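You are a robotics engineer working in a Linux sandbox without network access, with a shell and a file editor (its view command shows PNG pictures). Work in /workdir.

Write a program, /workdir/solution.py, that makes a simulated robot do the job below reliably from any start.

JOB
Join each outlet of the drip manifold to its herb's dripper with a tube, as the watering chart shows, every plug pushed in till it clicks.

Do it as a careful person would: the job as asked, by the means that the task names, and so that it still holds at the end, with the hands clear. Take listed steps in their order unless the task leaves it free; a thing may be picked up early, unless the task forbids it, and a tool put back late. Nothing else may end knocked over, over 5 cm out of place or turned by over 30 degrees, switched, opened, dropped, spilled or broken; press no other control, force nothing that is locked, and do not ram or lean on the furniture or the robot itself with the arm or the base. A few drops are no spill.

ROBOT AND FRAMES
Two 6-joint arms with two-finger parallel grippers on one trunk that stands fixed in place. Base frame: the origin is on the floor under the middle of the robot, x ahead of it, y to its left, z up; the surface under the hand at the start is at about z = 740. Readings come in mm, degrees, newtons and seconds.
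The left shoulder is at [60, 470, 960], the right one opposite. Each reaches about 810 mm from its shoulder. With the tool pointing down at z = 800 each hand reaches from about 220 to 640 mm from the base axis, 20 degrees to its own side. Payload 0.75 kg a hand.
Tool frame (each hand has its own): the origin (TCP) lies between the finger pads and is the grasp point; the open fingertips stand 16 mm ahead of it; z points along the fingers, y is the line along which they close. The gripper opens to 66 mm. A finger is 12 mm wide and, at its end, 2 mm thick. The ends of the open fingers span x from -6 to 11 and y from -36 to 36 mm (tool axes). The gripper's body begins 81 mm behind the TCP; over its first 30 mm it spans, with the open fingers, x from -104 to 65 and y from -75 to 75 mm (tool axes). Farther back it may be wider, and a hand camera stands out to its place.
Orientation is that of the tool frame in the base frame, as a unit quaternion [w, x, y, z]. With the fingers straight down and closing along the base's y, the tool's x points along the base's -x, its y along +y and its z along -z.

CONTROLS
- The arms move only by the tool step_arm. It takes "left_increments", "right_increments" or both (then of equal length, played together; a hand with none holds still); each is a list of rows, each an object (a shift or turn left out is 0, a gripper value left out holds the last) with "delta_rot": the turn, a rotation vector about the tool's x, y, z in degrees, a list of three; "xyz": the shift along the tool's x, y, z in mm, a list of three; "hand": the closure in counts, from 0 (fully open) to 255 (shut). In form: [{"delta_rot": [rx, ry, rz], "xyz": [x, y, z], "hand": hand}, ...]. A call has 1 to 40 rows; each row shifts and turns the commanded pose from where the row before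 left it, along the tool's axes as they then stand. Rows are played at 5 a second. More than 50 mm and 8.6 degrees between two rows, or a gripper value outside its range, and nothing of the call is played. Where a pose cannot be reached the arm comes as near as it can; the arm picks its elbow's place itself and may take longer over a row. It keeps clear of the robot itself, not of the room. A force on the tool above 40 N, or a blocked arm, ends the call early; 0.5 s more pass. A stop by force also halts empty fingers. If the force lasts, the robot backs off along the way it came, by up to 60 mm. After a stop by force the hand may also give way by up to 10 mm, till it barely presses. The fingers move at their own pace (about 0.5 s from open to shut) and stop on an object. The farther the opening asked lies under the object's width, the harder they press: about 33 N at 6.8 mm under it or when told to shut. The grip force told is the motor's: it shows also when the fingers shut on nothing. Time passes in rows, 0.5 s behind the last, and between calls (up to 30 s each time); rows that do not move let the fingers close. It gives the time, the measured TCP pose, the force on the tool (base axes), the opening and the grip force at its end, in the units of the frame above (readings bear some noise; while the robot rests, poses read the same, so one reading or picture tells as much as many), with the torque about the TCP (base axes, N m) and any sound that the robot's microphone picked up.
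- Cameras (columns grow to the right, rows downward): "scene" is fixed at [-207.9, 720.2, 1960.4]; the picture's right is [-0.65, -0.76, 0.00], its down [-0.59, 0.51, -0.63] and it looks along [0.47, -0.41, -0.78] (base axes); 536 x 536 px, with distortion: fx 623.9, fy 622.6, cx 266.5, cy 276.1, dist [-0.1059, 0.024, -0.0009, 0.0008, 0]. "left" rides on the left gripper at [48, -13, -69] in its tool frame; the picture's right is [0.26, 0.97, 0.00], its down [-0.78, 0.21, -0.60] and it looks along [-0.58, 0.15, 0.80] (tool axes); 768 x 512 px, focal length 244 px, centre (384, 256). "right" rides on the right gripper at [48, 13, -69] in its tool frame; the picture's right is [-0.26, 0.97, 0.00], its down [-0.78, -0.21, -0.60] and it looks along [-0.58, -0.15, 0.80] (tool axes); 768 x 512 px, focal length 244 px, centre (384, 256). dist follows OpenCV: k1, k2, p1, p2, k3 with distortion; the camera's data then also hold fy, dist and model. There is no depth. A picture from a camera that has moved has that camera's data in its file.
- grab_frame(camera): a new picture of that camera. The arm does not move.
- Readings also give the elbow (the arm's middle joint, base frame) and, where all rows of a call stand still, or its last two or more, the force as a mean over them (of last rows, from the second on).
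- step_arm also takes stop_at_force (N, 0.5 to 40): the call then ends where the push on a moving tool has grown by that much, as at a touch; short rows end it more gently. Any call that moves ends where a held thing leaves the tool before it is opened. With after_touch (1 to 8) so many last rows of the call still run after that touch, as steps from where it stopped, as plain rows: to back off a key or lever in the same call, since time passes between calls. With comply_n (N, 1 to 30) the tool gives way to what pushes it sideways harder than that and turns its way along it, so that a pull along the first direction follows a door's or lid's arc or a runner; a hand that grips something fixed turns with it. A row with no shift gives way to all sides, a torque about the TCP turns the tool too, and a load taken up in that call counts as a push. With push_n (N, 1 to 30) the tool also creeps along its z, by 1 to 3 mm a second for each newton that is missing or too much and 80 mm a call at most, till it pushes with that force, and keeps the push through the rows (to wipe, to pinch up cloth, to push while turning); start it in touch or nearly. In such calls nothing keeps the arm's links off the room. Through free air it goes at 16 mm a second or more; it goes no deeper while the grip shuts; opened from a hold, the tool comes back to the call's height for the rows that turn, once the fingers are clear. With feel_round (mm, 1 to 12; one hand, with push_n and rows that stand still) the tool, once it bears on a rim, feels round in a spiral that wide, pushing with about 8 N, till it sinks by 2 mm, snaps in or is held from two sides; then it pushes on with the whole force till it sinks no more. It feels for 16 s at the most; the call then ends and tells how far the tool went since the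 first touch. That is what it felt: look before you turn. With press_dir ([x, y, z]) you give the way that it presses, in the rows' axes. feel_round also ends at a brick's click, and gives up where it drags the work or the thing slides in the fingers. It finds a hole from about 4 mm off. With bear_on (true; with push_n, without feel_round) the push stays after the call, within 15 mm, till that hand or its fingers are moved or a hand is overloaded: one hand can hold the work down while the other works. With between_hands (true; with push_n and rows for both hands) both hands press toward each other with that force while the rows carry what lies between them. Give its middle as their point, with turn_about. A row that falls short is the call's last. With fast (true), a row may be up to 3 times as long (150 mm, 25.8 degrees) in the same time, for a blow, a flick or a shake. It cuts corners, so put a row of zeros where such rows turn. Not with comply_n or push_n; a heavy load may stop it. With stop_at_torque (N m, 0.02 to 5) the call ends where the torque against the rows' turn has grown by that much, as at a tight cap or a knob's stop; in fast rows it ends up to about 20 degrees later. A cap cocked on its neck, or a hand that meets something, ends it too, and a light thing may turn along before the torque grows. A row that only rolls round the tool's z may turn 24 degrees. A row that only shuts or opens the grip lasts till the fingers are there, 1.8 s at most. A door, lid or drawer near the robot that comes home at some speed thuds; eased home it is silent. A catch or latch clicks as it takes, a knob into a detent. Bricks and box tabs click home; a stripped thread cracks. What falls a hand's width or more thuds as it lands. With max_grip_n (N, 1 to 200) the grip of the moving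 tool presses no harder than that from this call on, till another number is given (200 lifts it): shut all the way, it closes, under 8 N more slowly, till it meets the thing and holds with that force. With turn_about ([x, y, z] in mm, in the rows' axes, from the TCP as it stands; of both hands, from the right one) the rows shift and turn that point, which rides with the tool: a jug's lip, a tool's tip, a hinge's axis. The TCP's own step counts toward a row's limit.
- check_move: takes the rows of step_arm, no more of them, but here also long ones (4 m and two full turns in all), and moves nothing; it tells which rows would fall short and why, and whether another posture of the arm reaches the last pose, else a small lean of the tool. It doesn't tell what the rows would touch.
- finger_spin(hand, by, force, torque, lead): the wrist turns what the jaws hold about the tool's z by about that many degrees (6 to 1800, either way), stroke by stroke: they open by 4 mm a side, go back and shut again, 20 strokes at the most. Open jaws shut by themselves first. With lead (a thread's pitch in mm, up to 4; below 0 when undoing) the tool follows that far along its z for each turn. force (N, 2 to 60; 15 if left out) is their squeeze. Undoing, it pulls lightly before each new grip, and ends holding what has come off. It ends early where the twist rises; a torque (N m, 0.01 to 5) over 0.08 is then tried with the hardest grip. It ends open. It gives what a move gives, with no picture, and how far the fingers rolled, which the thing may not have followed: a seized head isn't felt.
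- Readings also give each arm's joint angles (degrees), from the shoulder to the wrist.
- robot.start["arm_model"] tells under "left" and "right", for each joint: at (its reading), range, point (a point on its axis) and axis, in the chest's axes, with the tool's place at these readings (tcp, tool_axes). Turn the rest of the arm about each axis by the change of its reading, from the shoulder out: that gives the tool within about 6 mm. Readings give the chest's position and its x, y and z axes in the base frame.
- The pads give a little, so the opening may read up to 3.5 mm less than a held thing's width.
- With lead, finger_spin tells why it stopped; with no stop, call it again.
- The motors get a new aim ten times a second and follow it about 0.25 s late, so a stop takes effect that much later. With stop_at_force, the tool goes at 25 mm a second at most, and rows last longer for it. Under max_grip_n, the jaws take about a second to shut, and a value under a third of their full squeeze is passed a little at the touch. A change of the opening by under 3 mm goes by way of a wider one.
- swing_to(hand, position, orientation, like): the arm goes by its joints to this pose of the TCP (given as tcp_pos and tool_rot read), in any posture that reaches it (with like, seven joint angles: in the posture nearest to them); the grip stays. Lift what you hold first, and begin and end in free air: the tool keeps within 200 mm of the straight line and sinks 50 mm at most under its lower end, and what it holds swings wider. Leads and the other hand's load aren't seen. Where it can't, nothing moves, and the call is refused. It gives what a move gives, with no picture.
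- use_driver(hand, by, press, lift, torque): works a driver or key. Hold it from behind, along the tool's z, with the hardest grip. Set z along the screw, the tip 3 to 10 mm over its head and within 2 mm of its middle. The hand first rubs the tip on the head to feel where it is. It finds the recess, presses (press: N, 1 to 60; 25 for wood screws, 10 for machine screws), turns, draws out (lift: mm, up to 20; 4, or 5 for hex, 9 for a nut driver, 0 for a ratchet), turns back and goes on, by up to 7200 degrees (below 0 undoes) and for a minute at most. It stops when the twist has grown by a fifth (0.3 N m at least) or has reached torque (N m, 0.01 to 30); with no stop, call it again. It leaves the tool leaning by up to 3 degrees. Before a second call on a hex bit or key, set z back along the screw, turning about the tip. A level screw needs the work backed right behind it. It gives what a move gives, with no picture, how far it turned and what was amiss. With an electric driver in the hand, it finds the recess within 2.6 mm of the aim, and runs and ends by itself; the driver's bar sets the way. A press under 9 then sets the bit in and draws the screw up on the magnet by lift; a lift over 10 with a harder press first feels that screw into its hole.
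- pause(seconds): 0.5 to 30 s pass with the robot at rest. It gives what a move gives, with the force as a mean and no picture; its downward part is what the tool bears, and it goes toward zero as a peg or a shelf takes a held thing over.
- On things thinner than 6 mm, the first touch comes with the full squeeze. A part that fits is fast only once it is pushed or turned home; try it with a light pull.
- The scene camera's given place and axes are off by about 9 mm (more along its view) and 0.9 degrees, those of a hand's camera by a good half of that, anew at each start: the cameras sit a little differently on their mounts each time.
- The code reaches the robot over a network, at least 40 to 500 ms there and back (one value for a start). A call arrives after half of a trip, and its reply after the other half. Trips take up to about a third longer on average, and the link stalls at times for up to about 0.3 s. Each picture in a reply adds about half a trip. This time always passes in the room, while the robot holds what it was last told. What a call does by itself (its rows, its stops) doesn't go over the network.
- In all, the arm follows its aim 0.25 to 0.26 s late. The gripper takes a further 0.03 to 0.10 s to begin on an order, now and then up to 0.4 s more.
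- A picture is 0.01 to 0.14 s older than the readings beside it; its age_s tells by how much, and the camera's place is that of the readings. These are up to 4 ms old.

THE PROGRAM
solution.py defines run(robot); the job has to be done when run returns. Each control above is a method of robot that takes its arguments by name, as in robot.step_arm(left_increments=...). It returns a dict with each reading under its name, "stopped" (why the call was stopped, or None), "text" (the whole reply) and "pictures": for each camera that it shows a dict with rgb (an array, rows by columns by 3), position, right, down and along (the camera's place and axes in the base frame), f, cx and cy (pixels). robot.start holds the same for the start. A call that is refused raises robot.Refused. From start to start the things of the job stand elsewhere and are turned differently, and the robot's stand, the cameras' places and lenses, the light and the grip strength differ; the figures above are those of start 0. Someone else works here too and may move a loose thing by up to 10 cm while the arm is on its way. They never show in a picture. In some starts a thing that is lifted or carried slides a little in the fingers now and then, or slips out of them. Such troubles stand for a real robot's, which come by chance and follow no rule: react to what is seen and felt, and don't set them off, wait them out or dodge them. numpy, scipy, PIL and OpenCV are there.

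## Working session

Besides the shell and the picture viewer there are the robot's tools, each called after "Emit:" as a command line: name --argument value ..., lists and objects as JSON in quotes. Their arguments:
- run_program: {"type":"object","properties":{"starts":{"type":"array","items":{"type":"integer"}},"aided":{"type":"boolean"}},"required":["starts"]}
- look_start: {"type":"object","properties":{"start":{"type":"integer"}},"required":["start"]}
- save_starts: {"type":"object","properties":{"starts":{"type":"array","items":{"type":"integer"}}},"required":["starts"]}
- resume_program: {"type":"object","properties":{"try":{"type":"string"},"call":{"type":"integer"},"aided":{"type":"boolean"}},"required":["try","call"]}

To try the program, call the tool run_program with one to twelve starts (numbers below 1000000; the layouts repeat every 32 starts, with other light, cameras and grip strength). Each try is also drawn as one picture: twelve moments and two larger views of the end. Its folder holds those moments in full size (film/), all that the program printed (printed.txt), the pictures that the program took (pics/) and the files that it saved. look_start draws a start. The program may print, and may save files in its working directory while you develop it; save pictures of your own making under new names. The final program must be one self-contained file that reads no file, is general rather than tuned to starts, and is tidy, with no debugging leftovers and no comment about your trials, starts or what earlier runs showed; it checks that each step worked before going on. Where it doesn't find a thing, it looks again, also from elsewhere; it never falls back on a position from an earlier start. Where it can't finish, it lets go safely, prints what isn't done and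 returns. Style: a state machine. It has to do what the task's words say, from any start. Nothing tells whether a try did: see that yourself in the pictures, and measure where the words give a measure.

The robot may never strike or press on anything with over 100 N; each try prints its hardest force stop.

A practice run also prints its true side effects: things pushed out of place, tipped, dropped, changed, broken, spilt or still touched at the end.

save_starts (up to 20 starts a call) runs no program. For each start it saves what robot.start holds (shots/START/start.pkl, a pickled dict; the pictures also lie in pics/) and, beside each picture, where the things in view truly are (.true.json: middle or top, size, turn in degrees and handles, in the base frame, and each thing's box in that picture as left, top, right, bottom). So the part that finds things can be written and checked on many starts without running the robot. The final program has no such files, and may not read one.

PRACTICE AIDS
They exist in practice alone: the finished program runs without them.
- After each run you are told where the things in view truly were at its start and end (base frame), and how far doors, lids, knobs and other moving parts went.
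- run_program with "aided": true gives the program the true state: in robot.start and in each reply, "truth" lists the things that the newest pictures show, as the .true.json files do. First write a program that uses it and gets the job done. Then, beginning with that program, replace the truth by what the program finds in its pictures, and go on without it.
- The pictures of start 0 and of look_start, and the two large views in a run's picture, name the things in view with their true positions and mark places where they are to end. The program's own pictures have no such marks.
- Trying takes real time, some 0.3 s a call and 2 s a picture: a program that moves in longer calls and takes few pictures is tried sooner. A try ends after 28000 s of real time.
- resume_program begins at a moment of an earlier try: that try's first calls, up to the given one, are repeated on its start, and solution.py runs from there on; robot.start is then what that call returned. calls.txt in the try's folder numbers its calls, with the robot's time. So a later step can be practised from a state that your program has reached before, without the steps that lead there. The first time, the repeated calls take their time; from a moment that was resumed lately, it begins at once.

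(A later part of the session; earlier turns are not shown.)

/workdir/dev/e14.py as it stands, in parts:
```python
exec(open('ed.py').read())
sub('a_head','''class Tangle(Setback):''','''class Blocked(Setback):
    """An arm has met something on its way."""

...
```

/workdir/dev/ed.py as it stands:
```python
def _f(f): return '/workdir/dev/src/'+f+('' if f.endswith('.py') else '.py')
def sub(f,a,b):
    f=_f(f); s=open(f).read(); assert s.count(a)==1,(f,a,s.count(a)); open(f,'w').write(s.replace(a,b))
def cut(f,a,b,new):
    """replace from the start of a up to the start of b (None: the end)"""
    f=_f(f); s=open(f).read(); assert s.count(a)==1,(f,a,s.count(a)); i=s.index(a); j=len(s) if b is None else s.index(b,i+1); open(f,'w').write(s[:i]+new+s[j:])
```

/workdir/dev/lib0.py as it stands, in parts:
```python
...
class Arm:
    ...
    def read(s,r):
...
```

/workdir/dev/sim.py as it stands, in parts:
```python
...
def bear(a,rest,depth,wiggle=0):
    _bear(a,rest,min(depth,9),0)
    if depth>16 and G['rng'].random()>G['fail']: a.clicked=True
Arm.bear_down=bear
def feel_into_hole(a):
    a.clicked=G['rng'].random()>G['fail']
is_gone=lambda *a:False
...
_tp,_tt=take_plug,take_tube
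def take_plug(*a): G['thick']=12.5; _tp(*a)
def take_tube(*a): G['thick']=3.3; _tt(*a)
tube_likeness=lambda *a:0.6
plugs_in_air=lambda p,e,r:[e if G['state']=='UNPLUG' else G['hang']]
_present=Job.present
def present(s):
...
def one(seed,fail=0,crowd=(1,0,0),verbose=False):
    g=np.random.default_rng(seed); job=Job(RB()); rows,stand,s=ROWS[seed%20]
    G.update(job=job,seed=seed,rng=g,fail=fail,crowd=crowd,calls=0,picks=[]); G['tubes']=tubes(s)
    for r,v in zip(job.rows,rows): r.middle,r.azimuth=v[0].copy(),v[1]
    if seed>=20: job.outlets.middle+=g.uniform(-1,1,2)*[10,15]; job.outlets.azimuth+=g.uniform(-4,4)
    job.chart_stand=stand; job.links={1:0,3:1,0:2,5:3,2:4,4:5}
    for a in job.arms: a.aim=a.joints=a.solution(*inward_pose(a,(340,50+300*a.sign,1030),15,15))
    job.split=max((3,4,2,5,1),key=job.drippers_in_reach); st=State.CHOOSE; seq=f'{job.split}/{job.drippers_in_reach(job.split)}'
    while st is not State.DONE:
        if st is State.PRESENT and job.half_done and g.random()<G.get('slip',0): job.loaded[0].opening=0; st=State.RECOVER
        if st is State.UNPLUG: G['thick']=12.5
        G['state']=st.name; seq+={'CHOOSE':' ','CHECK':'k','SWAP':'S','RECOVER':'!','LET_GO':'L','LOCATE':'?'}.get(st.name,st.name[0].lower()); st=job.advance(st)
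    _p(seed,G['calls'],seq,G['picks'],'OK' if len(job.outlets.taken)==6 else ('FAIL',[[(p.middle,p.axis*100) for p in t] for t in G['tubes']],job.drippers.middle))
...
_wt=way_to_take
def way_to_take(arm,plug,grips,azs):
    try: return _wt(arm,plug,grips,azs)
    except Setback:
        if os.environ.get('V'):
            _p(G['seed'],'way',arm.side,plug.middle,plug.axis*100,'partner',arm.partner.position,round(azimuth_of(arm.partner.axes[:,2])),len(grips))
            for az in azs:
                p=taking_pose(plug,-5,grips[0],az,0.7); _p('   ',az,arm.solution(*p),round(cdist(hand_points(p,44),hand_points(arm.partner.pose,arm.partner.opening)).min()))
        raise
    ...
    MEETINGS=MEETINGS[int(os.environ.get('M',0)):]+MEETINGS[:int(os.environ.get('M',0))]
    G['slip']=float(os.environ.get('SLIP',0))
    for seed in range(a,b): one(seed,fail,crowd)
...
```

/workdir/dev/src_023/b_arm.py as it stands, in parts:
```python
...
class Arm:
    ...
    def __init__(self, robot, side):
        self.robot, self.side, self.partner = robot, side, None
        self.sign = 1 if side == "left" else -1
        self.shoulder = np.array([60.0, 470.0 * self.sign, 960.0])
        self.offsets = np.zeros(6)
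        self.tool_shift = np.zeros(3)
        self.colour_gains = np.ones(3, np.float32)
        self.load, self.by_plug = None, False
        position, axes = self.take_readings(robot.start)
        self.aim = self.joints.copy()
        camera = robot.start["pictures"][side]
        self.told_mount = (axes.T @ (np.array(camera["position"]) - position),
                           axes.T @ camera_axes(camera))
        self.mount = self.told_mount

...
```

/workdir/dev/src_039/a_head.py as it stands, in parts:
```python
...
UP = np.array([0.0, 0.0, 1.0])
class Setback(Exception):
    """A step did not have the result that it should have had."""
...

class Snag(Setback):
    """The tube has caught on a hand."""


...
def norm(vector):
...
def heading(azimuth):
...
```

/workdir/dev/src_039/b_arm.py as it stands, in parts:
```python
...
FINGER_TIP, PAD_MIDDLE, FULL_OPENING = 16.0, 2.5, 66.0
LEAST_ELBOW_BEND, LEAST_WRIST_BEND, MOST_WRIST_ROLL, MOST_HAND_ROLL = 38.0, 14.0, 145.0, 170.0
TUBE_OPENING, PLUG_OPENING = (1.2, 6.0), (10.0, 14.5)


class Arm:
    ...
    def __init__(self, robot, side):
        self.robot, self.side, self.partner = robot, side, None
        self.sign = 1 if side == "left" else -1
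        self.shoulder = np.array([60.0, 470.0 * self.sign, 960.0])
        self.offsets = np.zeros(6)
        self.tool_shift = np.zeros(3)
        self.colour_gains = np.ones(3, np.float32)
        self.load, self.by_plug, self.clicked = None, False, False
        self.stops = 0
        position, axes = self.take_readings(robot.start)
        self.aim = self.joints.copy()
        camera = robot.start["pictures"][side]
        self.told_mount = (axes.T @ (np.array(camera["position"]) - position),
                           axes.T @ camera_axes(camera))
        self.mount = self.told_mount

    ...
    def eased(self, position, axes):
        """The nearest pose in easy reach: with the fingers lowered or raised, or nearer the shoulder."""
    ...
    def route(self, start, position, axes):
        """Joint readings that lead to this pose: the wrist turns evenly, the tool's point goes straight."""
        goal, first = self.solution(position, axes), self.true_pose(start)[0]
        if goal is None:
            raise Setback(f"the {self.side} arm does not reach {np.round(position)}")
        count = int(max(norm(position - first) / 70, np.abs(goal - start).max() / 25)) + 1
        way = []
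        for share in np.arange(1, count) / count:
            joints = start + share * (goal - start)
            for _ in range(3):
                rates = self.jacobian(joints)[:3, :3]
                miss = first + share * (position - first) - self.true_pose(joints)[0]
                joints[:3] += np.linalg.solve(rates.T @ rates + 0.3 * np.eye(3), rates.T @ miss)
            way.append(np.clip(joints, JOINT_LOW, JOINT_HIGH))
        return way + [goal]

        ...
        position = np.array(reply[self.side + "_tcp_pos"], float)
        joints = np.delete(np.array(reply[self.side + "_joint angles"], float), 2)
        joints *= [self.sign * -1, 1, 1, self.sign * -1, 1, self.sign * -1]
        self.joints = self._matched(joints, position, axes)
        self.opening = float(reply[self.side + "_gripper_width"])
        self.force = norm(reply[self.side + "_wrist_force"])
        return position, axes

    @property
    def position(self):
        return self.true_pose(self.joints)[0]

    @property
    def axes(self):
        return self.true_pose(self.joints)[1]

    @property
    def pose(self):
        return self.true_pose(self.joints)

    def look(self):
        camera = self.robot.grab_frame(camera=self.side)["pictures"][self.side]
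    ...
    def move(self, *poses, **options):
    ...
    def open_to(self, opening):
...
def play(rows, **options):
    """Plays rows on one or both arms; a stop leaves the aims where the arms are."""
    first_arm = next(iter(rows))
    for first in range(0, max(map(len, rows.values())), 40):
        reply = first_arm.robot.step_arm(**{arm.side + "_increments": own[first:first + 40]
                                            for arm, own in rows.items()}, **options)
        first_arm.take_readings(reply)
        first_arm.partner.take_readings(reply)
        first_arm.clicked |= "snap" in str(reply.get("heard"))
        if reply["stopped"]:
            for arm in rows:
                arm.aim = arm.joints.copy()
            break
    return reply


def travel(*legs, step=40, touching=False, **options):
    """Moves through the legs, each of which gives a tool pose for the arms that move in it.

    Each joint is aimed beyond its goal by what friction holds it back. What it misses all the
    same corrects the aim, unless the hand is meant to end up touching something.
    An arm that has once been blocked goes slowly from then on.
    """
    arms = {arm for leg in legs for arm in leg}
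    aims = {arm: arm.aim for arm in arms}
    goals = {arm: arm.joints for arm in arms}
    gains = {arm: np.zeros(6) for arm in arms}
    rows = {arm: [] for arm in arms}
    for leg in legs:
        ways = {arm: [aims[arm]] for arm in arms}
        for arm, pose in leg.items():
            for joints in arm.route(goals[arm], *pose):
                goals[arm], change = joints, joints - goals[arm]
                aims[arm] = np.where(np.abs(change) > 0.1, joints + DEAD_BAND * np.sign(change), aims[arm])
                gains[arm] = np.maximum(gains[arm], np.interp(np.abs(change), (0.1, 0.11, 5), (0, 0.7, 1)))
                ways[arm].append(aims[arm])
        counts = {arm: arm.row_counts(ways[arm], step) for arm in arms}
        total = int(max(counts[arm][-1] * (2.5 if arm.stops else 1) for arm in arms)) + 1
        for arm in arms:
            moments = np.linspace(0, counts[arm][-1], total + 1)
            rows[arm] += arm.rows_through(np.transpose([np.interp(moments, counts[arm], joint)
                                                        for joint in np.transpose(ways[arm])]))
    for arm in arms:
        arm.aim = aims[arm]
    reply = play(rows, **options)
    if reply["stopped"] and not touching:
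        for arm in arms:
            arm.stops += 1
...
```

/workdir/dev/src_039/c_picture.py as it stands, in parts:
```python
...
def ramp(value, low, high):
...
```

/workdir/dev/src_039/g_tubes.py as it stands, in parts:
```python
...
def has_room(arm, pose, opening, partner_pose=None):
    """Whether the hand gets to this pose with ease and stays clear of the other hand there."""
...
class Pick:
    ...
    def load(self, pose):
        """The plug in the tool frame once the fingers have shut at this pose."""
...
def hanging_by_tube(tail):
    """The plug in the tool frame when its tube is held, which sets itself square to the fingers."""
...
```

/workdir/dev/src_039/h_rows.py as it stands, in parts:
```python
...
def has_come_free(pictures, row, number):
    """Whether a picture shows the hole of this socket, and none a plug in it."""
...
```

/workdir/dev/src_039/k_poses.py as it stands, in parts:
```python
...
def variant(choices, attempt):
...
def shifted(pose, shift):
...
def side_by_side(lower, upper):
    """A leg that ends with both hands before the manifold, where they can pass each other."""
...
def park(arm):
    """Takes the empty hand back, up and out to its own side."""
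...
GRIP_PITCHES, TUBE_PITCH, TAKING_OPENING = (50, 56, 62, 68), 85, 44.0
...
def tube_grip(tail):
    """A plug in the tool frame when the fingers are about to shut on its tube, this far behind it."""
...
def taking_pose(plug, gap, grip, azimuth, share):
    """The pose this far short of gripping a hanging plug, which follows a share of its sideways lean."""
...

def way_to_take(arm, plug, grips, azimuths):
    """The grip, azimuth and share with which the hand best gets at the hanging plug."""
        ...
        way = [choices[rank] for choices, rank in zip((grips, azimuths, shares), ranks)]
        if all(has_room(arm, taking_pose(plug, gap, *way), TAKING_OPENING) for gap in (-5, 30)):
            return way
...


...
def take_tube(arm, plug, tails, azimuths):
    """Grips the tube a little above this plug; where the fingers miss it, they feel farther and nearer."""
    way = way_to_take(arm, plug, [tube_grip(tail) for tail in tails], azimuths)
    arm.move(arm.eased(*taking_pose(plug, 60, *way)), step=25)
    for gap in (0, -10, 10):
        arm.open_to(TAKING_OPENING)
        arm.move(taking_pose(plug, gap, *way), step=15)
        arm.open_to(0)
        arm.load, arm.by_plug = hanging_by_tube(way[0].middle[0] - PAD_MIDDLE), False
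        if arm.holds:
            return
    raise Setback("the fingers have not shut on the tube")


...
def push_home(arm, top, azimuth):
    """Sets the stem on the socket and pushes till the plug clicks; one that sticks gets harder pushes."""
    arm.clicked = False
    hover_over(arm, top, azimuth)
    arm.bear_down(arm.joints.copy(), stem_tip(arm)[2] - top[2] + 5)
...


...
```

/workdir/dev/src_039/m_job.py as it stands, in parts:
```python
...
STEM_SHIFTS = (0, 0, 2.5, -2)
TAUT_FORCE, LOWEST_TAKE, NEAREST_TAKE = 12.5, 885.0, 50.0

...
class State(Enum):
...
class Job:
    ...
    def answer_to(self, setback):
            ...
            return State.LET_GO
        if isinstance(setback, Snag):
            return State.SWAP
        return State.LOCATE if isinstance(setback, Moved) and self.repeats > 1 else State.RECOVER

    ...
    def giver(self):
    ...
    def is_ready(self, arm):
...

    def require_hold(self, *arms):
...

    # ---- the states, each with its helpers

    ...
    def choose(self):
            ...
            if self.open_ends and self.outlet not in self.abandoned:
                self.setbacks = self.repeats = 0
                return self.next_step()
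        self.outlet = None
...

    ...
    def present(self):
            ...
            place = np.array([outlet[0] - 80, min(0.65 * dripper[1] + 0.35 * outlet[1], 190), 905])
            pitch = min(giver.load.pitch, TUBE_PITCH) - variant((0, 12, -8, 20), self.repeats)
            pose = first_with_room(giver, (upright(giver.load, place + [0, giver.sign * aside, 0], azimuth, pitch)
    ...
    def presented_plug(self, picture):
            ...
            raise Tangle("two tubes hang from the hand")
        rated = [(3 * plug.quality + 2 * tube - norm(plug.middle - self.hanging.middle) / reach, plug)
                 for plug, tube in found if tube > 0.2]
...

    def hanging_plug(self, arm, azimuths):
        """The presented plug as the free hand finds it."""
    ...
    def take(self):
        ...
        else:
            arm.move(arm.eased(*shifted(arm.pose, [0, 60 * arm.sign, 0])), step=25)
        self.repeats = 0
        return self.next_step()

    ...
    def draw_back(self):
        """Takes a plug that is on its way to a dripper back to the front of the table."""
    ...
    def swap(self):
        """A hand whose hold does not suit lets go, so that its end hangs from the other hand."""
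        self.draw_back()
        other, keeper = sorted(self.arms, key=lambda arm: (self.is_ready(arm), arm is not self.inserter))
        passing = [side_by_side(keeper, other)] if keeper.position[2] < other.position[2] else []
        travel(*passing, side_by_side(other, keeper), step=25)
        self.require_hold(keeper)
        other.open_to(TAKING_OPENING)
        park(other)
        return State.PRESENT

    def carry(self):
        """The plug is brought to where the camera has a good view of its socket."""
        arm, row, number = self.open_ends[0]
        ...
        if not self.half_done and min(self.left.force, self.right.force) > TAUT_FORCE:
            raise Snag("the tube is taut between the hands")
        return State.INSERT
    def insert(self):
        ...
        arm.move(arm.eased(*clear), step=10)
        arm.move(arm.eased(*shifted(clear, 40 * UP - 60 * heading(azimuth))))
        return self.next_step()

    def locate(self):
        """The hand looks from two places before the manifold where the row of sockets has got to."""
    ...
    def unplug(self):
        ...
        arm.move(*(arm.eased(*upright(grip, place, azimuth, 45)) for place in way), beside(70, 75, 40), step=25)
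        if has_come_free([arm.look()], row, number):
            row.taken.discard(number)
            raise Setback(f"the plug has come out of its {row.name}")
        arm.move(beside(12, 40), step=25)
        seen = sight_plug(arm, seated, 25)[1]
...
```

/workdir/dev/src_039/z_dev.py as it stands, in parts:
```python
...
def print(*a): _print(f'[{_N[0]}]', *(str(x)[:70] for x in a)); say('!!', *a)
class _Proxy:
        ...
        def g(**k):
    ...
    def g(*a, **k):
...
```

```bash
cd /workdir/dev; cat > e15.py <<'EOF'
exec(open('ed.py').read())
sub('a_head','''class Snag(Setback):
    """The tube has caught on a hand."""''','''class Blocked(Setback):
    """Something holds a hand back, such as a tube that has caught on it."""''')
sub('b_arm','TUBE_OPENING, PLUG_OPENING = (1.2, 6.0), (10.0, 14.5)','TUBE_OPENING, PLUG_OPENING = (1.2, 6.0), (8.5, 14.5)')
sub('b_arm','''        self.load, self.by_plug, self.clicked = None, False, False
        self.stops = 0
''','''        self.load, self.by_plug = None, False
        self.heard, self.stops = "", 0
''')
sub('b_arm','''        first_arm.clicked |= "snap" in str(reply.get("heard"))''','''        first_arm.heard += str(reply.get("heard", ""))''')
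sub('b_arm','''    @property
    def holds(self):''','''    @property
    def clicked(self):
        return "snap" in self.heard

    @property
    def holds(self):''')
sub('b_arm','''        """Joint readings that lead to this pose: the wrist turns evenly, the tool's point goes straight."""''',
'''        """Joint readings that lead to this pose: the wrist turns evenly, the tool's point goes straight.

        A wrist that has far to roll is straightened meanwhile, so that the hand does not swing wide.
        """''')
sub('b_arm','''        way = []
        for share in np.arange(1, count) / count:
            joints = start + share * (goal - start)
''','''        straightening, way = ramp(abs(goal[3] - start[3]), 70, 140), []
        for share in np.arange(1, count) / count:
            joints = start + share * (goal - start)
            joints[4] -= straightening * np.sin(np.pi * share) * max(joints[4] - ROLLING_BEND, 0)
''')
sub('b_arm','''MOST_HAND_ROLL = 38.0, 14.0, 145.0, 170.0
''','''MOST_HAND_ROLL = 38.0, 14.0, 145.0, 170.0
ROLLING_BEND = 20.0
''')
sub('b_arm','''    An arm that has once been blocked goes slowly from then on.''','''    An arm that has been blocked goes slowly.''')
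sub('b_arm','''        for arm in arms:
            arm.stops += 1
        raise Setback(f"a move was stopped: {reply['stopped']}")''','''        if "left the tool" in reply["stopped"]:
            raise Setback("the tube has slipped from a hand")
        for arm in arms:
            arm.stops += 1
        raise Blocked(reply["stopped"])''')
sub('k_poses','    arm.clicked = False\n','    arm.heard = ""\n')
sub('k_poses','''    for gap in (0, -10, 10):
        arm.open_to(TAKING_OPENING)
        arm.move(taking_pose(plug, gap, *way), step=15)
        arm.open_to(0)
        arm.load, arm.by_plug = hanging_by_tube(way[0].middle[0] - PAD_MIDDLE), False
        if arm.holds:
            return
''','''    for pose in (taking_pose(plug, gap, *way) for gap in (-5, -22, 10)):
        if has_room(arm, pose, TAKING_OPENING):
            arm.open_to(TAKING_OPENING)
            arm.move(pose, step=15)
            arm.open_to(0)
            arm.load, arm.by_plug = hanging_by_tube(way[0].middle[0] - PAD_MIDDLE), False
            if arm.holds:
                return
''')
sub('m_job','''        if isinstance(setback, Snag):
            return State.SWAP''','''        if isinstance(setback, Blocked) and len(self.loaded) == 2 and not self.half_done:
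            return State.SWAP''')
sub('m_job','raise Snag(','raise Blocked(')
sub('m_job','''                self.setbacks = self.repeats = 0
''','''                self.setbacks = self.repeats = self.left.stops = self.right.stops = 0
''')
sub('m_job','''            pitch = min(giver.load.pitch, TUBE_PITCH) - variant((0, 12, -8, 20), self.repeats)''',
'''            pitch = min(giver.load.pitch, TUBE_PITCH) - variant((0, 12, -8, 20), self.repeats + giver.by_plug)''')
cut('m_job','''        rated = [(3 * plug.quality''','''    def hanging_plug''','''        rated = [(3 * plug.quality + 2 * tube - 2 * plug.axis[2] - norm(plug.middle - self.hanging.middle) / reach,
                  plug) for plug, tube in found if tube > 0.2]
        rating, plug = max(rated, key=lambda entry: entry[0], default=(0, None))
        return plug if self.half_done or rating > LEAST_RATING else None

''')
sub('m_job','TAUT_FORCE, LOWEST_TAKE, NEAREST_TAKE = 12.5, 885.0, 50.0','TAUT_FORCE, LOWEST_TAKE, NEAREST_TAKE, LEAST_RATING = 12.5, 885.0, 45.0, 3.7')
sub('m_job','''            arm.move(arm.eased(*shifted(arm.pose, [0, 60 * arm.sign, 0])), step=25)
        self.repeats = 0
''','''            arm.move(arm.eased(*shifted(arm.pose, [0, 60 * arm.sign, 0])), step=25)
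        self.repeats, self.hoist = 0, np.zeros(3)
''')
cut('m_job','''        self.draw_back()
        other, keeper =''','''        park(other)
        return State.PRESENT''','''        other, keeper = sorted(self.arms, key=lambda arm: (self.is_ready(arm), arm is not self.inserter))
        try:
            self.draw_back()
            passing = [side_by_side(keeper, other)] if keeper.position[2] < other.position[2] else []
            travel(*passing, side_by_side(other, keeper), step=25)
        finally:
            if keeper.holds:
                other.open_to(TAKING_OPENING)
        self.require_hold(keeper)
''')
sub('m_job','''        """A hand whose hold does not suit lets go, so that its end hangs from the other hand."""''',
'''        """A hand whose hold does not suit, or that is caught, lets go, so that its end hangs from the other."""''')
sub('m_job','''        arm.move(arm.eased(*shifted(clear, 40 * UP - 60 * heading(azimuth))))
''','''        arm.move(arm.eased(*shifted(clear, 40 * UP - 60 * heading(azimuth))))
        if "pop" in arm.heard:
            self.require_seat(arm, row, number)
''')
sub('m_job','''        if has_come_free([arm.look()], row, number):
            row.taken.discard(number)
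            raise Setback(f"the plug has come out of its {row.name}")
''','''        self.require_seat(arm, row, number)
''')
sub('m_job','''    # ---- the states, each''','''    def require_seat(self, arm, row, number):
        if has_come_free([arm.look()], row, number):
            row.taken.discard(number)
            raise Setback(f"the plug has come out of {row.name} {number + 1}")

    # ---- the states, each''')
s=open('sim.py').read()
s=s.replace("a.clicked=True","a.heard='snap'").replace("a.clicked=G['rng'].random()>G['fail']","a.heard='snap'*(G['rng'].random()>G['fail'])")
s=s.replace("def feel_into_hole","ONCE={}\ndef feel_into_hole")
s=s.replace("        if st is State.UNPLUG:","        if st is State.CARRY and job.half_done and job.repeats==0 and g.random()<G.get('regrip',0): st=State.PRESENT\n        if st is State.UNPLUG:")
s=s.replace("    G['slip']=","    G['regrip']=float(os.environ.get('REGRIP',0)); G['slip']=")
s=s.replace("def take_tube(*a): G['thick']=3.3; _tt(*a)","""def take_tube(*a):
    G['thick']=3.3; arm,plug,tails,azs=a; way=way_to_take(arm,plug,[tube_grip(t) for t in tails],azs)
    MSG['tube room %s %s'%(arm.partner.by_plug and G['job'].half_done,[int(has_room(arm,taking_pose(plug,g,*way),44)) for g in (-5,-15,-22,10)])]+=1
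    _tt(*a)""")
open('sim.py','w').write(s)
EOF
python e15.py; grep -n "def ramp" -A4 src/*.py; (M=0 REGRIP=0.5 python sim.py 0 20 0.1 "(0.6,0.3,0.1)" 2>&1 | grep -v ' OK$' | tail -25) & (M=1 SLIP=0.3 python sim.py 0 20 0.1 "(0.6,0.3,0.1)" 2>&1 | grep -v ' OK$' | tail -25 > /tmp/s1.txt); wait; echo; cat /tmp/s1.txt; python t52.py
```

```text
src/c_picture.py:22:def ramp(value, low, high):
src/c_picture.py-23-    return np.clip((value - low) / (high - low), 0, 1)
src/c_picture.py-24-
src/c_picture.py-25-
src/c_picture.py-26-def balanced(rgb, gains):
('fing', 'CARRY') 3 seeds; worst 5 (4, ('left', array([513., 243., 879.])))
('fing', 'FETCH') 7 seeds; worst 3 (19, ('right', array([461., -96., 787.])))
('fing', 'SWAP') 1 seeds; worst 6 (18, ('left', array([502., 133., 870.])))
('obst', 'CARRY') 2 seeds; worst 0 (18, ('left', array([507., 135., 876.])))
('obst', 'FETCH') 13 seeds; worst 4 (8, ('left', array([464., 306., 756.])))
('obst', 'INSERT') 20 seeds; worst 0 (0, ('right', array([543.,  25., 873.])))
('obst', 'SWAP') 1 seeds; worst 0 (18, ('left', array([502., 133., 870.])))
('obst', 'TAKE') 1 seeds; worst 0 (12, ('left', array([367., -10., 865.])))
58 tube room True [1, 1, 1, 1]
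31 tube room True [1, 0, 0, 1]
27 INSERT: moved
20 INSERT: the plug has not clicked
17 tube room True [1, 0, 1, 1]
4 tube room False [1, 1, 1, 1]
3 TAKE: the left hand does not get at the hanging plug
2 TAKE: the plug hangs too near the manifold
1 tube room True [1, 1, 1, 0]
1 tube room True [1, 1, 0, 1]

('fing', 'CARRY') 2 seeds; worst 6 (3, ('left', array([540., 145., 884.])))
('fing', 'FETCH') 7 seeds; worst 3 (19, ('right', array([461., -96., 787.])))
('fing', 'UNPLUG') 14 seeds; worst 0 (1, ('left', array([515., 248., 861.])))
('gap', 'TAKE') 1 seeds; worst 16 (3, (array([358., 184., 917.]), array([343., 183., 952.])))
('obst', 'CARRY') 4 seeds; worst 5 (0, ('left', array([542., 127., 877.])))
('obst', 'FETCH') 13 seeds; worst 4 (8, ('left', array([464., 306., 756.])))
('obst', 'INSERT') 20 seeds; worst 0 (0, ('right', array([543.,  25., 873.])))
('obst', 'UNPLUG') 11 seeds; worst 0 (1, ('left', array([538., 209., 839.])))
32 tube room False [1, 1, 1, 1]
29 INSERT: moved
22 INSERT: the plug has not clicked
1 tube room False [1, 0, 0, 1]
039_start76 475 left
   [346.  41. 936.] az  -35 pitch  77 roll   0 escort in tool [-252.  -99.  -38.]
   [350.  68. 940.] az  -35 pitch  65 roll   8 escort in tool [-242.  -69. -101.]
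   [350. 100. 938.] az  -38 pitch  53 roll  11 escort in tool [-227.  -62. -144.]
   [353. 130. 940.] az  -41 pitch  46 roll  11 escort in tool [-209.  -68. -157.]
   [354. 158. 942.] az  -45 pitch  41 roll  10 escort in tool [-199.  -77. -157.]
   [356. 186. 945.] az  -49 pitch  38 roll   9 escort in tool [-193.  -86. -153.]
   [357. 214. 947.] az  -53 pitch  36 roll   6 escort in tool [-193.  -98. -142.]
   [358. 241. 950.] az  -57 pitch  38 roll   2 escort in tool [-199. -112. -117.]
   [360. 268. 953.] az  -60 pitch  45 roll  -0 escort in tool [-209. -119.  -78.]
   [363. 295. 958.] az  -59 pitch  55 roll   2 escort in tool [-218. -118.  -37.]
   [431. 294. 942.] az  -59 pitch  54 roll   1 escort in tool [-211. -143.  -37.]
   [500. 295. 928.] az  -59 pitch  54 roll   2 escort in tool [-212. -161.  -32.]
039_start63 519 left
   [345.  13. 925.] az  -35 pitch  66 roll  -4 escort in tool [-256.  -82.  -95.]
   [354.  52. 929.] az  -36 pitch  58 roll   5 escort in tool [-239.  -54. -130.]
   [363.  90. 933.] az  -39 pitch  51 roll  10 escort in tool [-217.  -47. -157.]
   [371. 129. 936.] az  -42 pitch  45 roll  12 escort in tool [-200.  -52. -169.]
   [378. 168. 939.] az  -45 pitch  40 roll  12 escort in tool [-192.  -65. -173.]
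   [385. 208. 941.] az  -48 pitch  37 roll  11 escort in tool [-188.  -80. -170.]
   [390. 247. 943.] az  -52 pitch  35 roll   9 escort in tool [-190. -100. -158.]
   [395. 283. 945.] az  -57 pitch  36 roll   5 escort in tool [-199. -121. -130.]
   [397. 319. 938.] az  -60 pitch  43 roll   0 escort in tool [-218. -142.  -90.]
   [422. 340. 940.] az  -61 pitch  52 roll   0 escort in tool [-221. -155.  -46.]
   [485. 337. 930.] az  -61 pitch  51 roll  -0 escort in tool [-212. -172.  -41.]
   [548. 336. 917.] az  -61 pitch  52 roll   1 escort in tool [-205. -187.  -38.]
039_start62 144 right
   [ 341. -100.  928.] az   32 pitch  75 roll  -4 escort in tool [-258.  161.  -48.]
   [341. -94. 932.] az   33 pitch  59 roll  -5 escort in tool [-228.  147. -107.]
   [342. -88. 939.] az   37 pitch  51 roll  -3 escort in tool [-200.  145. -119.]
   [344. -85. 944.] az   40 pitch  45 roll  -2 escort in tool [-183.  139. -120.]
   [346. -82. 949.] az   45 pitch  41 roll  -1 escort in tool [-169.  133. -116.]
   [348. -76. 957.] az   52 pitch  41 roll   2 escort in tool [-158.  130.  -92.]
   [351. -75. 961.] az   57 pitch  47 roll   4 escort in tool [-160.  125.  -62.]
   [417. -71. 946.] az   57 pitch  48 roll   5 escort in tool [-149.  127.  -67.]
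   [484. -70. 938.] az   57 pitch  54 roll   4 escort in tool [-145.  128.  -57.]
   [504. -49. 905.] az   57 pitch  56 roll   3 escort in tool [-147.  126.  -54.]
```

```bash
cd /workdir/dev; cat > e16.py <<'EOF'
exec(open('ed.py').read())
sub('k_poses','def way_to_take(arm, plug, grips, azimuths):','def way_to_take(arm, plug, grips, azimuths, least_gap=-5):')
sub('k_poses','for gap in (-5, 30)):','for gap in (least_gap, 30)):')
sub('k_poses','''    way = way_to_take(arm, plug, [tube_grip(tail) for tail in tails], azimuths)''','''    gaps = -5, -22, 10
    way = way_to_take(arm, plug, [tube_grip(tail) for tail in tails], azimuths, min(gaps))''')
cut('k_poses','''    for pose in (taking_pose(plug, gap, *way) for gap in (-5, -22, 10)):''','''    raise Setback("the fingers have not shut on the tube")''','''    for gap in gaps:
        arm.open_to(TAKING_OPENING)
        arm.move(taking_pose(plug, gap, *way), step=15)
        arm.open_to(0)
        arm.load, arm.by_plug = hanging_by_tube(way[0].middle[0] - PAD_MIDDLE), False
        if arm.holds:
            return
''')
s=open('sim.py').read()
s=s.replace("def way_to_take(arm,plug,grips,azs):\n    try: return _wt(arm,plug,grips,azs)","def way_to_take(arm,plug,grips,azs,*k):\n    try: return _wt(arm,plug,grips,azs,*k)")
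s=s.replace("for t in tails],azs)\n","for t in tails],azs,-22)\n").replace("MSG['tube room %s %s'%(arm.partner.by_plug and G['job'].half_done,[int(has_room(arm,taking_pose(plug,g,*way),44)) for g in (-5,-15,-22,10)])]","MSG['tube room %s %s %.0f'%(arm.partner.by_plug and G['job'].half_done,tuple(int(has_room(arm,taking_pose(plug,g,*way),44)) for g in (-5,-15,-22,10)),way[0].middle[0])]")
open('sim.py','w').write(s)
EOF
python e16.py; (M=0 REGRIP=0.5 python sim.py 0 20 0.1 "(0.6,0.3,0.1)" 2>&1 | grep -v ' OK$' | tail -25) & (M=2 SLIP=0.3 python sim.py 20 40 0.1 "(0.6,0.3,0.1)" 2>&1 | grep -v ' OK$' | tail -25 > /tmp/s1.txt); wait; echo; cat /tmp/s1.txt
```

```text
('fing', 'CARRY') 3 seeds; worst 5 (4, ('left', array([513., 243., 879.])))
('fing', 'FETCH') 7 seeds; worst 3 (19, ('right', array([461., -96., 787.])))
('fing', 'SWAP') 1 seeds; worst 6 (18, ('left', array([502., 133., 870.])))
('obst', 'CARRY') 2 seeds; worst 0 (18, ('left', array([507., 135., 876.])))
('obst', 'FETCH') 13 seeds; worst 4 (8, ('left', array([464., 306., 756.])))
('obst', 'INSERT') 20 seeds; worst 0 (0, ('right', array([543.,  25., 873.])))
('obst', 'SWAP') 1 seeds; worst 0 (18, ('left', array([502., 133., 870.])))
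('obst', 'TAKE') 1 seeds; worst 0 (12, ('left', array([367., -10., 865.])))
58 tube room True (1, 1, 1, 1) 46
27 INSERT: moved
27 tube room True (1, 1, 1, 1) 58
20 INSERT: the plug has not clicked
17 tube room True (1, 0, 1, 1) 46
5 tube room True (1, 1, 1, 1) 52
4 tube room False (1, 1, 1, 1) 58
3 TAKE: the left hand does not get at the hanging plug
2 TAKE: the plug hangs too near the manifold
1 tube room True (1, 1, 1, 0) 46

('fing', 'CARRY') 2 seeds; worst 6 (31, ('left', array([527., 269., 884.])))
('fing', 'FETCH') 6 seeds; worst 4 (30, ('right', array([357., -88., 786.])))
('fing', 'UNPLUG') 13 seeds; worst 0 (21, ('left', array([539., 281., 839.])))
('obst', 'CARRY') 4 seeds; worst 0 (34, ('right', array([505.,  54., 870.])))
('obst', 'FETCH') 12 seeds; worst 4 (23, ('right', array([ 583., -202.,  775.])))
('obst', 'INSERT') 20 seeds; worst 0 (20, ('right', array([543.,  25., 873.])))
('obst', 'UNPLUG') 8 seeds; worst 0 (22, ('left', array([525., 194., 839.])))
27 INSERT: moved
25 tube room False (1, 1, 1, 1) 58
19 INSERT: the plug has not clicked
1 TAKE: the left hand does not get at the hanging plug
1 TAKE: the right hand does not get at the hanging plug
```

```bash
cd /workdir/dev; cat src/c_picture.py src/d_sockets.py src/f_chart.py
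```

```text
# ---------------------------------------------------------------------------------- pictures

TABLE_SHADE = (1.0, 0.95, 0.895)


def camera_axes(camera):
    left, _, right = np.linalg.svd(np.array([camera["right"], camera["down"], camera["along"]]).T)
    return left @ right


def sample(image, pixels):
    """Bilinear samples of the image at an array of (column, row) pairs."""
    flat = np.asarray(pixels, np.float32).reshape(-1, 2)
    padded = np.zeros((-(-len(flat) // 512) * 512, 2), np.float32)
    padded[:len(flat)] = flat
    values = cv2.remap(image, padded.reshape(-1, 512, 2), None, cv2.INTER_LINEAR,
                       borderMode=cv2.BORDER_REPLICATE)
    return values.reshape(len(padded), -1)[:len(flat)].reshape(pixels.shape[:-1] + image.shape[2:])


def ramp(value, low, high):
    return np.clip((value - low) / (high - low), 0, 1)


def balanced(rgb, gains):
    """The colours with these gains applied; what was overexposed stays so."""
    return np.minimum(rgb * np.maximum(gains, ramp(rgb, 0, 252)), 255)


def finger_outline(half_opening, side):
    """Tool-frame corners of a finger's end, each followed by a point up its edge."""
    return np.array([[7.7, 0, FINGER_TIP], [13.0, 11.3, -10], [-2.6, 0, FINGER_TIP],
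                     [-10.7, 1.9, -10]]) * [1, side, 1] + [0, side * half_opening, 0]


class Picture:
    """A hand camera's picture, with the joint readings at which it was taken."""

    def __init__(self, arm, camera):
        self.arm, self.joints, self.opening = arm, arm.joints.copy(), arm.opening
        self.rgb = balanced(np.asarray(camera["rgb"], np.float32), arm.colour_gains)
        self.focal, self.centre = float(camera["f"]), np.array([camera["cx"], camera["cy"]], float)
        self.size = np.array(self.rgb.shape[1::-1])
        self.place()

    def place(self):
        """Works out the camera's pose from the arm's present calibration."""
        self.tool_position, self.tool_axes = self.arm.true_pose(self.joints)
        self.position = self.tool_position + self.tool_axes @ self.arm.mount[0]
        self.axes = self.tool_axes @ self.arm.mount[1]

    def pixels(self, in_camera):
        return in_camera[..., :2] / np.maximum(in_camera[..., 2:], 1) * self.focal + self.centre

    def project(self, points):
        return self.pixels((points - self.position) @ self.axes)

    def ray(self, pixels):
        flat = (np.asarray(pixels, float) - self.centre) / self.focal
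        return unit(np.concatenate([flat, np.ones(flat.shape[:-1] + (1,))], -1) @ self.axes.T)

    def at_height(self, pixels, height):
        ray = self.ray(pixels)
        return self.position + ray * (height - self.position[2]) / np.minimum(ray[..., 2:], -1e-3)

    def finger_mask(self, sides=(1, -1)):
        """Where the hand's own fingers are in the picture."""
        mask = np.zeros(self.rgb.shape[:2], np.uint8)
        for side in sides:
            tip, outer, far_tip, inner = finger_outline(self.opening / 2, side)
            corners = np.array([tip, far_tip, tip + 2.3 * (outer - tip),
                                far_tip + 3.2 * (inner - far_tip),
                                tip + [12, side * 45, -60], tip + [0, side * 45, -85]])
            hull = cv2.convexHull(self.project(self.tool_position + corners @ self.tool_axes.T)
                                  .astype(np.float32))
            cv2.fillConvexPoly(mask, np.round(hull).astype(np.int32), 1)
        return mask

    def shows(self, pixels, sides=(1, -1), margin=2):
        inside = ((pixels > margin) & (pixels < self.size - 1 - margin)).all(-1)
        fingers = cv2.dilate(self.finger_mask(sides), np.ones((2 * margin + 1,) * 2, np.uint8))
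        return inside & (sample(fingers.astype(np.float32), pixels) < 0.5)

    def flatten(self, origin, across, down, columns, rows):
        """The picture of a plane, sampled from origin in steps across and down; and its mask."""
        grid = (origin + np.arange(columns)[None, :, None] * np.asarray(across, float)
                + np.arange(rows)[:, None, None] * np.asarray(down, float))
        pixels = self.project(grid)
        return sample(self.rgb, pixels), self.shows(pixels)


def calibrate_colours(arm, pictures):
    """Takes out the camera's colour cast, going by pictures that mostly show the table."""
    colours = np.vstack([picture.rgb[::4, ::4].reshape(-1, 3) for picture in pictures])
    lit = colours[((colours / arm.colour_gains).max(1) < 250)
                  & (colours.min(1) > 0.6 * np.percentile(colours.min(1), 75))]
    gains = (TABLE_SHADE / np.median(lit / lit[:, :1], 0)).astype(np.float32)
    arm.colour_gains = arm.colour_gains * gains
    for picture in pictures:
        picture.rgb = balanced(picture.rgb, gains)


def calibrate_mount(arm, pictures):
    """Finds the camera's place on the hand from the outline of the open finger ends.

    The fingers are the only part that is grey in all pictures; that gives their rough outline.
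    In the first two pictures they stand dark against the table, which gives the fine one.
    """
    warmest = np.max([cv2.GaussianBlur(picture.rgb[..., 0] - picture.rgb[..., 2], (0, 0), 1)
                      for picture in pictures], 0)
    coloured = np.clip(8 * warmest, 0, 200)
    brightest = np.max([picture.rgb.max(2) for picture in pictures[:2]], 0)
    project = pictures[0].pixels
    told_position, told_axes = arm.told_mount
    points, normals = [], []
    for side in (1, -1):
        corners = finger_outline(pictures[0].opening / 2, side)
        flat = project((corners - told_position) @ told_axes)
        for a, b, steps in ((0, 2, np.linspace(0.2, 0.8, 6)), (0, 1, np.linspace(0.15, 1, 10)),
                            (2, 3, np.linspace(0.1, 1, 10))):
            normal = unit(flat[b] - flat[a])[::-1] * [1, -1]
            normal *= np.sign((flat[a] - flat.mean(0)) @ normal)
            points.append(corners[a] + steps[:, None] * (corners[b] - corners[a]))
            normals.append(np.tile(normal, (len(steps), 1)))
    points, normals = np.vstack(points), np.vstack(normals)

    def outline(error):
        return project((points - told_position - error[:3]) @ (turn(error[3:]) @ told_axes))

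    shifts = np.stack(np.meshgrid(*[np.arange(-16.5, 17, 1.5)] * 3), -1).reshape(-1, 3)
    guesses = project((points - told_position - shifts[:, None]) @ told_axes)
    soft = cv2.GaussianBlur(coloured, (0, 0), 2)
    contrast = (sample(soft, guesses + 4 * normals) - sample(soft, guesses - 4 * normals)).mean(1)
    error = np.r_[shifts[contrast.argmax()], np.zeros(3)]
    for image, window in ((coloured, 5), (brightest, 4), (brightest, 2.5)):
        steps = np.arange(-window, window + 0.01, 0.25)
        scan = outline(error)[:, None] + steps[:, None] * normals[:, None]
        rise = sample(image, scan + normals[:, None]) - sample(image, scan - normals[:, None])
        edges, clear = scan[np.arange(len(scan)), rise.argmax(1)], rise.max(1) > 15
        fit = least_squares(lambda e: np.r_[2 * clear * ((outline(e) - edges) * normals).sum(1),
                                            e / [5, 5, 5, 0.35, 0.35, 0.35]], error, loss="soft_l1")
        error = fit.x
    if (clear & (np.abs(fit.fun[:len(clear)]) < 2)).mean() < 0.7:
        raise Setback(f"the {arm.side} finger ends do not stand out in the pictures")
    arm.mount = (told_position + error[:3], turn(error[3:]) @ told_axes)


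# ----------------------------------------------------------------------------------- sockets

SOCKET_RADIUS, HOLE_RADIUS = 9.0, 3.6
WORK_MIDDLE, WORK_REACH = (490.0, 70.0), (170.0, 340.0)
OFFSET_SPREAD = np.array([1.0, 0.3, 0.3, 2.5, 2.5, 2.5])


@dataclass(eq=False)
class Row:
    """Six sockets in a line, from left to right.

    bulk lists the boxes that make up what bears them: how far each goes ahead of the line and
    behind it, half its length, and its top. slants are the angles from square at which a hand
    may come, the best first, and finger_room is how far it may open there.
    taken holds the numbers of the plugged sockets.
    """
    name: str
    spacing: float
    height: float
    colour: object
    bulk: tuple
    slants: tuple
    finger_room: float
    middle: np.ndarray = None
    azimuth: float = -90.0
    taken: set = field(default_factory=set)

    def sockets(self):
        steps = (np.arange(6) - 2.5) * self.spacing
        return np.r_[self.middle, self.height] + steps[:, None] * heading(self.azimuth)

    def lay_along(self, tops):
        self.middle, self.azimuth = tops.mean(0)[:2], azimuth_of(tops[-1] - tops[0])


def shades(rgb):
    """How far green lies under red, and blue under green, as shares of red."""
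    red = rgb[..., 0] + 12
    return (rgb[..., 0] - rgb[..., 1]) / red, (rgb[..., 1] - rgb[..., 2]) / red


def brass(rgb):
    redder, yellower = shades(rgb)
    return ramp(yellower, 0.15, 0.35) * ramp(redder, -0.04, 0.03) * ramp(redder, 0.4, 0.3)


def red(rgb):
    redder, yellower = shades(rgb)
    return ramp(redder, 0.2, 0.4) * ramp(yellower, 0.14, 0.07)


def outlet_row():
    return Row("outlet", 34.0, 789.0, brass, ((48, 28, 137, 775), (9, 9, 95, 820)),
               tuple(range(0, 61, 5)), 27.0)


def dripper_row():
    return Row("dripper", 72.0, 819.0, red, ((22, 80, 227, 803), (9, 9, 190, 850), (-20, 75, 210, 880)),
               (60, 65, 55, 70, 50, 45), 36.0)


def ring_score(image, shown, step):
    """For each place of a flattened picture, how well its edges follow circles around it."""
    image = cv2.GaussianBlur(image, (0, 0), 0.45 / step)
    across, down = (cv2.Sobel(image, cv2.CV_32F, *order, scale=1 / (8 * step))
                    for order in ((1, 0), (0, 1)))
    strength = (across ** 2 + down ** 2).sum(2) + 15 ** 2
    double_cos = (across ** 2 - down ** 2).sum(2) / strength * shown
    double_sin = 2 * (across * down).sum(2) / strength * shown
    reach = int((SOCKET_RADIUS + 2) / step)
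    y, x = np.mgrid[-reach:reach + 1, -reach:reach + 1] * step
    bands = [np.exp(-0.5 * ((np.hypot(x, y) - radius) / 0.6) ** 2)
             for radius in (HOLE_RADIUS, SOCKET_RADIUS)]
    kernel = sum(band / band.sum() for band in bands) / len(bands)
    twice = 2 * np.arctan2(y, x)
    return (cv2.filter2D(double_cos.astype(np.float32), -1, kernel * np.cos(twice))
            + cv2.filter2D(double_sin.astype(np.float32), -1, kernel * np.sin(twice)))


def find_sockets(picture, row, around, reach, step=1.0):
    """Tops of such sockets within reach (along x and y) of a place, the clearest first."""
    margin = SOCKET_RADIUS + 4
    columns, rows = (2 * int((r + margin) / step) + 1 for r in reach)
    origin = np.array([around[0] - columns // 2 * step, around[1] - rows // 2 * step, row.height])
    image, shown = picture.flatten(origin, [step, 0, 0], [0, step, 0], columns, rows)
    tinted = cv2.blur(row.colour(image) * shown.astype(np.float32), (int(26 / step) | 1,) * 2)
    score = ring_score(image, shown, step) * (tinted > 0.03)
    peaks = (score == cv2.dilate(score, np.ones((int(15 / step) | 1,) * 2))) & (score > 0.3)
    edge = int(margin / step)
    found = []
    for y, x in np.argwhere(peaks[edge:-edge, edge:-edge]) + edge:
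        trim = [(line[0] - line[2]) / (2 * (line[0] - 2 * line[1] + line[2]) - 1e-9)
                for line in (score[y, x - 1:x + 2], score[y - 1:y + 2, x])]
        found.append((float(score[y, x]), origin + step * np.array([x + trim[0], y + trim[1], 0])))
    return sorted(found, key=lambda hit: -hit[0])


def whole_row(pictures, row):
    """The clearest six tops that stand evenly spaced from left to right, or None."""
    hits = [hit for picture in pictures for hit in find_sockets(picture, row, WORK_MIDDLE, WORK_REACH)
            if hit[0] > 0.4]
    places = np.array([place for _, place in hits])
    best, best_score = None, 6 * 0.5
    for first in places:
        for last in places:
            span = last - first
            if abs(norm(span) / (5 * row.spacing) - 1) > 0.16 or span[1] > -0.6 * norm(span):
                continue
            gaps = np.linalg.norm(first + np.linspace(0, 1, 6)[:, None, None] * span - places, axis=2)
            score = sum(hits[i][0] for i in gaps.argmin(1))
            if gaps.min(1).max() < 0.28 * row.spacing and score > best_score:
                best, best_score = places[gaps.argmin(1)], score
    return best


def sightings(picture, row, tolerance, step=0.7):
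    """The row's sockets that are seen near their places, as pairs of number and pixel."""
    seen = []
    tops = row.sockets()
    for number in np.flatnonzero(picture.shows(picture.project(tops), margin=8)):
        if unit(picture.position - tops[number])[2] > 0.42:
            hits = find_sockets(picture, row, tops[number], (tolerance, tolerance), step)
            if hits and hits[0][0] > 0.45:
                seen.append((number, picture.project(hits[0][1])))
    return seen


def adjust(arms, rows, pictures, seen):
    """Fits the joints' offsets and the rows' poses to what was seen; gives the misses in px."""
    seen = [(picture, row, [n for n, _ in pairs], np.array([pixel for _, pixel in pairs]))
            for picture, row, pairs in seen if pairs]
    spread = np.tile([*OFFSET_SPREAD, 0.6, 0.6, 0.6], len(arms))

    def misses(values):
        for arm, own in zip(arms, values[:len(spread)].reshape(len(arms), -1)):
            arm.offsets, arm.tool_shift = own[:6].copy(), own[6:].copy()
        for row, own in zip(rows, values[len(spread):].reshape(-1, 3)):
            row.middle, row.azimuth = own[:2].copy(), own[2]
        for picture in pictures:
            picture.place()
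        return np.concatenate([(picture.project(row.sockets()[numbers]) - pixels).ravel()
                               for picture, row, numbers, pixels in seen])

    start = np.concatenate([np.r_[arm.offsets, arm.tool_shift] for arm in arms]
                           + [np.r_[row.middle, row.azimuth] for row in rows])
    fit = least_squares(lambda v: np.r_[misses(v), v[:len(spread)] / spread], start, loss="soft_l1")
    return np.linalg.norm(misses(fit.x).reshape(-1, 2), axis=1)


def whole_sightings(pictures, row):
    """Lays the row where single pictures show all of it, and lists what each of these has seen."""
    seen = []
    for picture in pictures:
        picture.place()
        six = whole_row([picture], row)
        if six is not None:
            row.lay_along(six)
            seen.append((picture, row, list(enumerate(picture.project(six)))))
    return seen


def calibrate_joints(arms, outlets, drippers, pictures):
    """Finds the rows, and the offsets of the joints with which all pictures agree on them.

    Pictures of a whole row come first, since only they tell for sure which socket is which.
    """
    seen = whole_sightings(pictures, outlets)
    if not seen:
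        raise Setback("the outlets are not all in sight")
    adjust(arms, [outlets], pictures, seen)
    dripper_views = whole_sightings(pictures, drippers)
    if dripper_views:
        adjust(arms, [outlets, drippers], pictures, seen + dripper_views)
    else:
        six = whole_row(pictures, drippers)
        if six is None:
            raise Setback("the drippers are not all in sight")
        drippers.lay_along(six)
    for tolerance in (30, 30, 14, 8, 4):
        distinct = [row for row in (outlets, drippers) if row.spacing > 2 * tolerance]
        seen = ([entry for entry in seen if entry[1] not in distinct]
                + [(picture, row, sightings(picture, row, tolerance)) for picture in pictures for row in distinct])
        misses = adjust(arms, [outlets, drippers], pictures, seen)
    for arm in arms:
        if sum(len(pairs) for picture, _, pairs in seen if picture.arm is arm) < 14:
            raise Setback(f"the {arm.side} camera has seen too few sockets")
    if np.percentile(misses, 80) > 2.5 or any(norm(arm.offsets / OFFSET_SPREAD) > 6 for arm in arms):
        raise Setback("the pictures of the sockets disagree")


# ------------------------------------------------------------------------------------- chart

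CHART_LEAN, CHART_COLUMN, CHART_LINE, CHART_TOP = 30.0, 205.0, 56.5, 250.0
TILE_WIDTH, TILE_HEIGHT, WORD_WIDTH = 42.0, 48.0, 141.0
LABEL_AHEAD, LABEL_TOP, LABEL_HEIGHT = 23.0, 800.0, 34.0


def chart_patch(picture, stand, left, top, width, height, step):
    """Grey picture of a part of the chart, measured from the top left corner of the first tile.

    stand is the x, y and azimuth of the chart's foot below that corner, and a rise of the print.
    """
    across = heading(stand[2] - 90)
    down = -about_z(stand[2]) @ about_y(CHART_LEAN) @ UP
    origin = np.r_[stand[:2], TABLE_Z] + left * across + (top - CHART_TOP - stand[3]) * down
    image, shown = picture.flatten(origin, step * across, step * down,
                                   int(width / step), int(height / step))
    return image.mean(2), shown


def chart_entries():
    """Top left corners of the numbered tiles, which run down the first column, then the second."""
    return [(column * CHART_COLUMN, line * CHART_LINE) for column in range(2) for line in range(3)]


def find_chart(picture):
    """The stand at which the picture best shows the pattern of the six tiles."""
    step, margin = 2.0, 12.0
    width, height = CHART_COLUMN + TILE_WIDTH + 2 * margin, 3 * CHART_LINE + margin
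    y, x = np.mgrid[:int(height / step), :int(width / step)] * step - margin
    pattern = np.ones(x.shape, np.float32)
    for left, top in chart_entries():
        across, down = np.abs(x - left - TILE_WIDTH / 2), np.abs(y - top - TILE_HEIGHT / 2)
        pattern[(x > left + 50) & (x < left + 160) & (down < 10)] = 0.6
        pattern[(across < TILE_WIDTH / 2) & (down < TILE_HEIGHT / 2)] = 0
        pattern[(across < 11) & (down < 21)] = 0.6
    pattern = cv2.GaussianBlur(pattern, (0, 0), 1)

    def likeness(stand, aside, above):
        grey, _ = chart_patch(picture, stand, -margin - aside, -margin - above,
                              width + 2 * aside, height + 2 * above, step)
        return cv2.matchTemplate(np.log(grey + 20), pattern, cv2.TM_CCOEFF_NORMED)

    best, aside, above = (0, None), 320, 12
    for depth in range(590, 800, 12):
        for azimuth in range(-18, 19, 6):
            _, score, _, (column, line) = cv2.minMaxLoc(likeness([depth, 240, azimuth, 0], aside, above))
            foot = [depth, 240] + (column * step - aside) * heading(azimuth - 90)[:2]
            if score > best[0]:
                best = (score, np.r_[foot, azimuth, above - line * step])
    if best[0] < 0.5:
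        raise Setback("the chart is not in sight")
    simplex = best[1] + np.vstack([np.zeros(4), 3 * np.eye(4)])
    return minimize(lambda stand: -likeness(stand, 0, 0)[0, 0], best[1], method="Nelder-Mead",
                    options={"initial_simplex": simplex, "xatol": 0.2, "fatol": 1e-3}).x


def chart_words(picture, stand):
    """The word beside each number, cut out with a small border."""
    words = []
    for left, top in chart_entries():
        grey, shown = chart_patch(picture, stand, left + TILE_WIDTH + 3, top + 4,
                                  WORD_WIDTH, TILE_HEIGHT - 8, 0.5)
        paper = np.percentile(grey, 80)
        ink = grey < (paper + np.percentile(grey, 3)) / 2
        lines = np.flatnonzero(ink.mean(1) > 0.35 * ink.mean(1).max())
        if not shown.all() or len(lines) < 15:
            raise Setback("a word of the chart is hidden")
        columns = np.flatnonzero(ink[lines[0]:lines[-1]].mean(0) > 0.1)
        word = grey[lines[0]:lines[-1] + 1, columns[0]:columns[-1] + 1]
        words.append(np.pad(word, len(word) // 5, constant_values=paper))
    return words


def label_scores(words, picture, drippers):
    """How well each word of the chart matches the label under each dripper."""
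    across, step = heading(drippers.azimuth), 0.5
    width = drippers.spacing + 12
    scores = np.zeros((len(words), 6))
    for number, top in enumerate(drippers.sockets()):
        origin = np.r_[top[:2], LABEL_TOP] + LABEL_AHEAD * np.cross(across, UP) - width / 2 * across
        label = picture.flatten(origin, step * across, -step * UP, int(width / step),
                                int(LABEL_HEIGHT / step))[0].mean(2)
        for index, word in enumerate(words):
            for columns in np.geomspace(0.6, 1.05, 22) * drippers.spacing / step:
                for squash in (0.85, 1.0):
                    size = int(columns), int(columns * squash * word.shape[0] / word.shape[1])
                    if size[1] < len(label):
                        scaled = cv2.GaussianBlur(cv2.resize(word, size, interpolation=cv2.INTER_AREA),
                                                  (0, 0), 1.0)
                        match = cv2.matchTemplate(label, scaled, cv2.TM_CCOEFF_NORMED).max()
                        scores[index, number] = max(scores[index, number], match)
    return scores


def match_labels(words, label_pictures, drippers):
    """For each outlet, the number of the dripper whose label has its word."""
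    scores = np.max([label_scores(words, picture, drippers) for picture in label_pictures], 0)
    outlets, partners = linear_sum_assignment(scores, maximize=True)
    paired = scores[:, partners]
    lead = np.add.outer(paired.diagonal(), paired.diagonal()) - paired - paired.T + np.eye(6)
    if lead.min() < 0.12 or np.median(paired.diagonal()) < 0.7:
        raise Setback("the words of the chart do not clearly match the labels")
    return dict(zip(outlets.tolist(), partners.tolist()))
```

```bash
cd /workdir/dev; cat src/[a-y]_*.py > /tmp/final.py; cat > lint.py <<'EOF'
import ast,re,collections
s=open('/tmp/final.py').read(); t=ast.parse(s)
words=collections.Counter(re.findall(r'[A-Za-z_]\w*',s))
names=set()
for n in ast.walk(t):
    if isinstance(n,(ast.FunctionDef,ast.ClassDef)): names.add(n.name)
    if isinstance(n,ast.Name) and isinstance(n.ctx,ast.Store): names.add(n.id)
    if isinstance(n,ast.alias): names.add(n.asname or n.name)
    if isinstance(n,ast.Attribute) and isinstance(n.ctx,ast.Store): names.add(n.attr)
    if isinstance(n,ast.arg): names.add(n.arg)
print('used once:',sorted(n for n in names if words[n]==1))
print('long:',[(i+1,len(l)) for i,l in enumerate(s.split('\n')) if len(l)>120])
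print('lines',s.count('\n'), 'blank triples',len(re.findall(r'\n\n\n\n',s)))
for f in ast.walk(t):
    if isinstance(f,ast.FunctionDef):
        st={n.id for n in ast.walk(f) if isinstance(n,ast.Name) and isinstance(n.ctx,ast.Store)}|{a.arg for a in f.args.args}
        ld={n.id for n in ast.walk(f) if isinstance(n,ast.Name) and isinstance(n.ctx,ast.Load)}
        if st-ld-{'_','self'}: print(f.name,st-ld-{'_','self'})
EOF
python lint.py
```

```text
used once: ['carry', 'check', 'choose', 'fetch', 'let_go', 'locate', 'recover', 'survey', 'unplug']
long: []
lines 2168 blank triples 1
```

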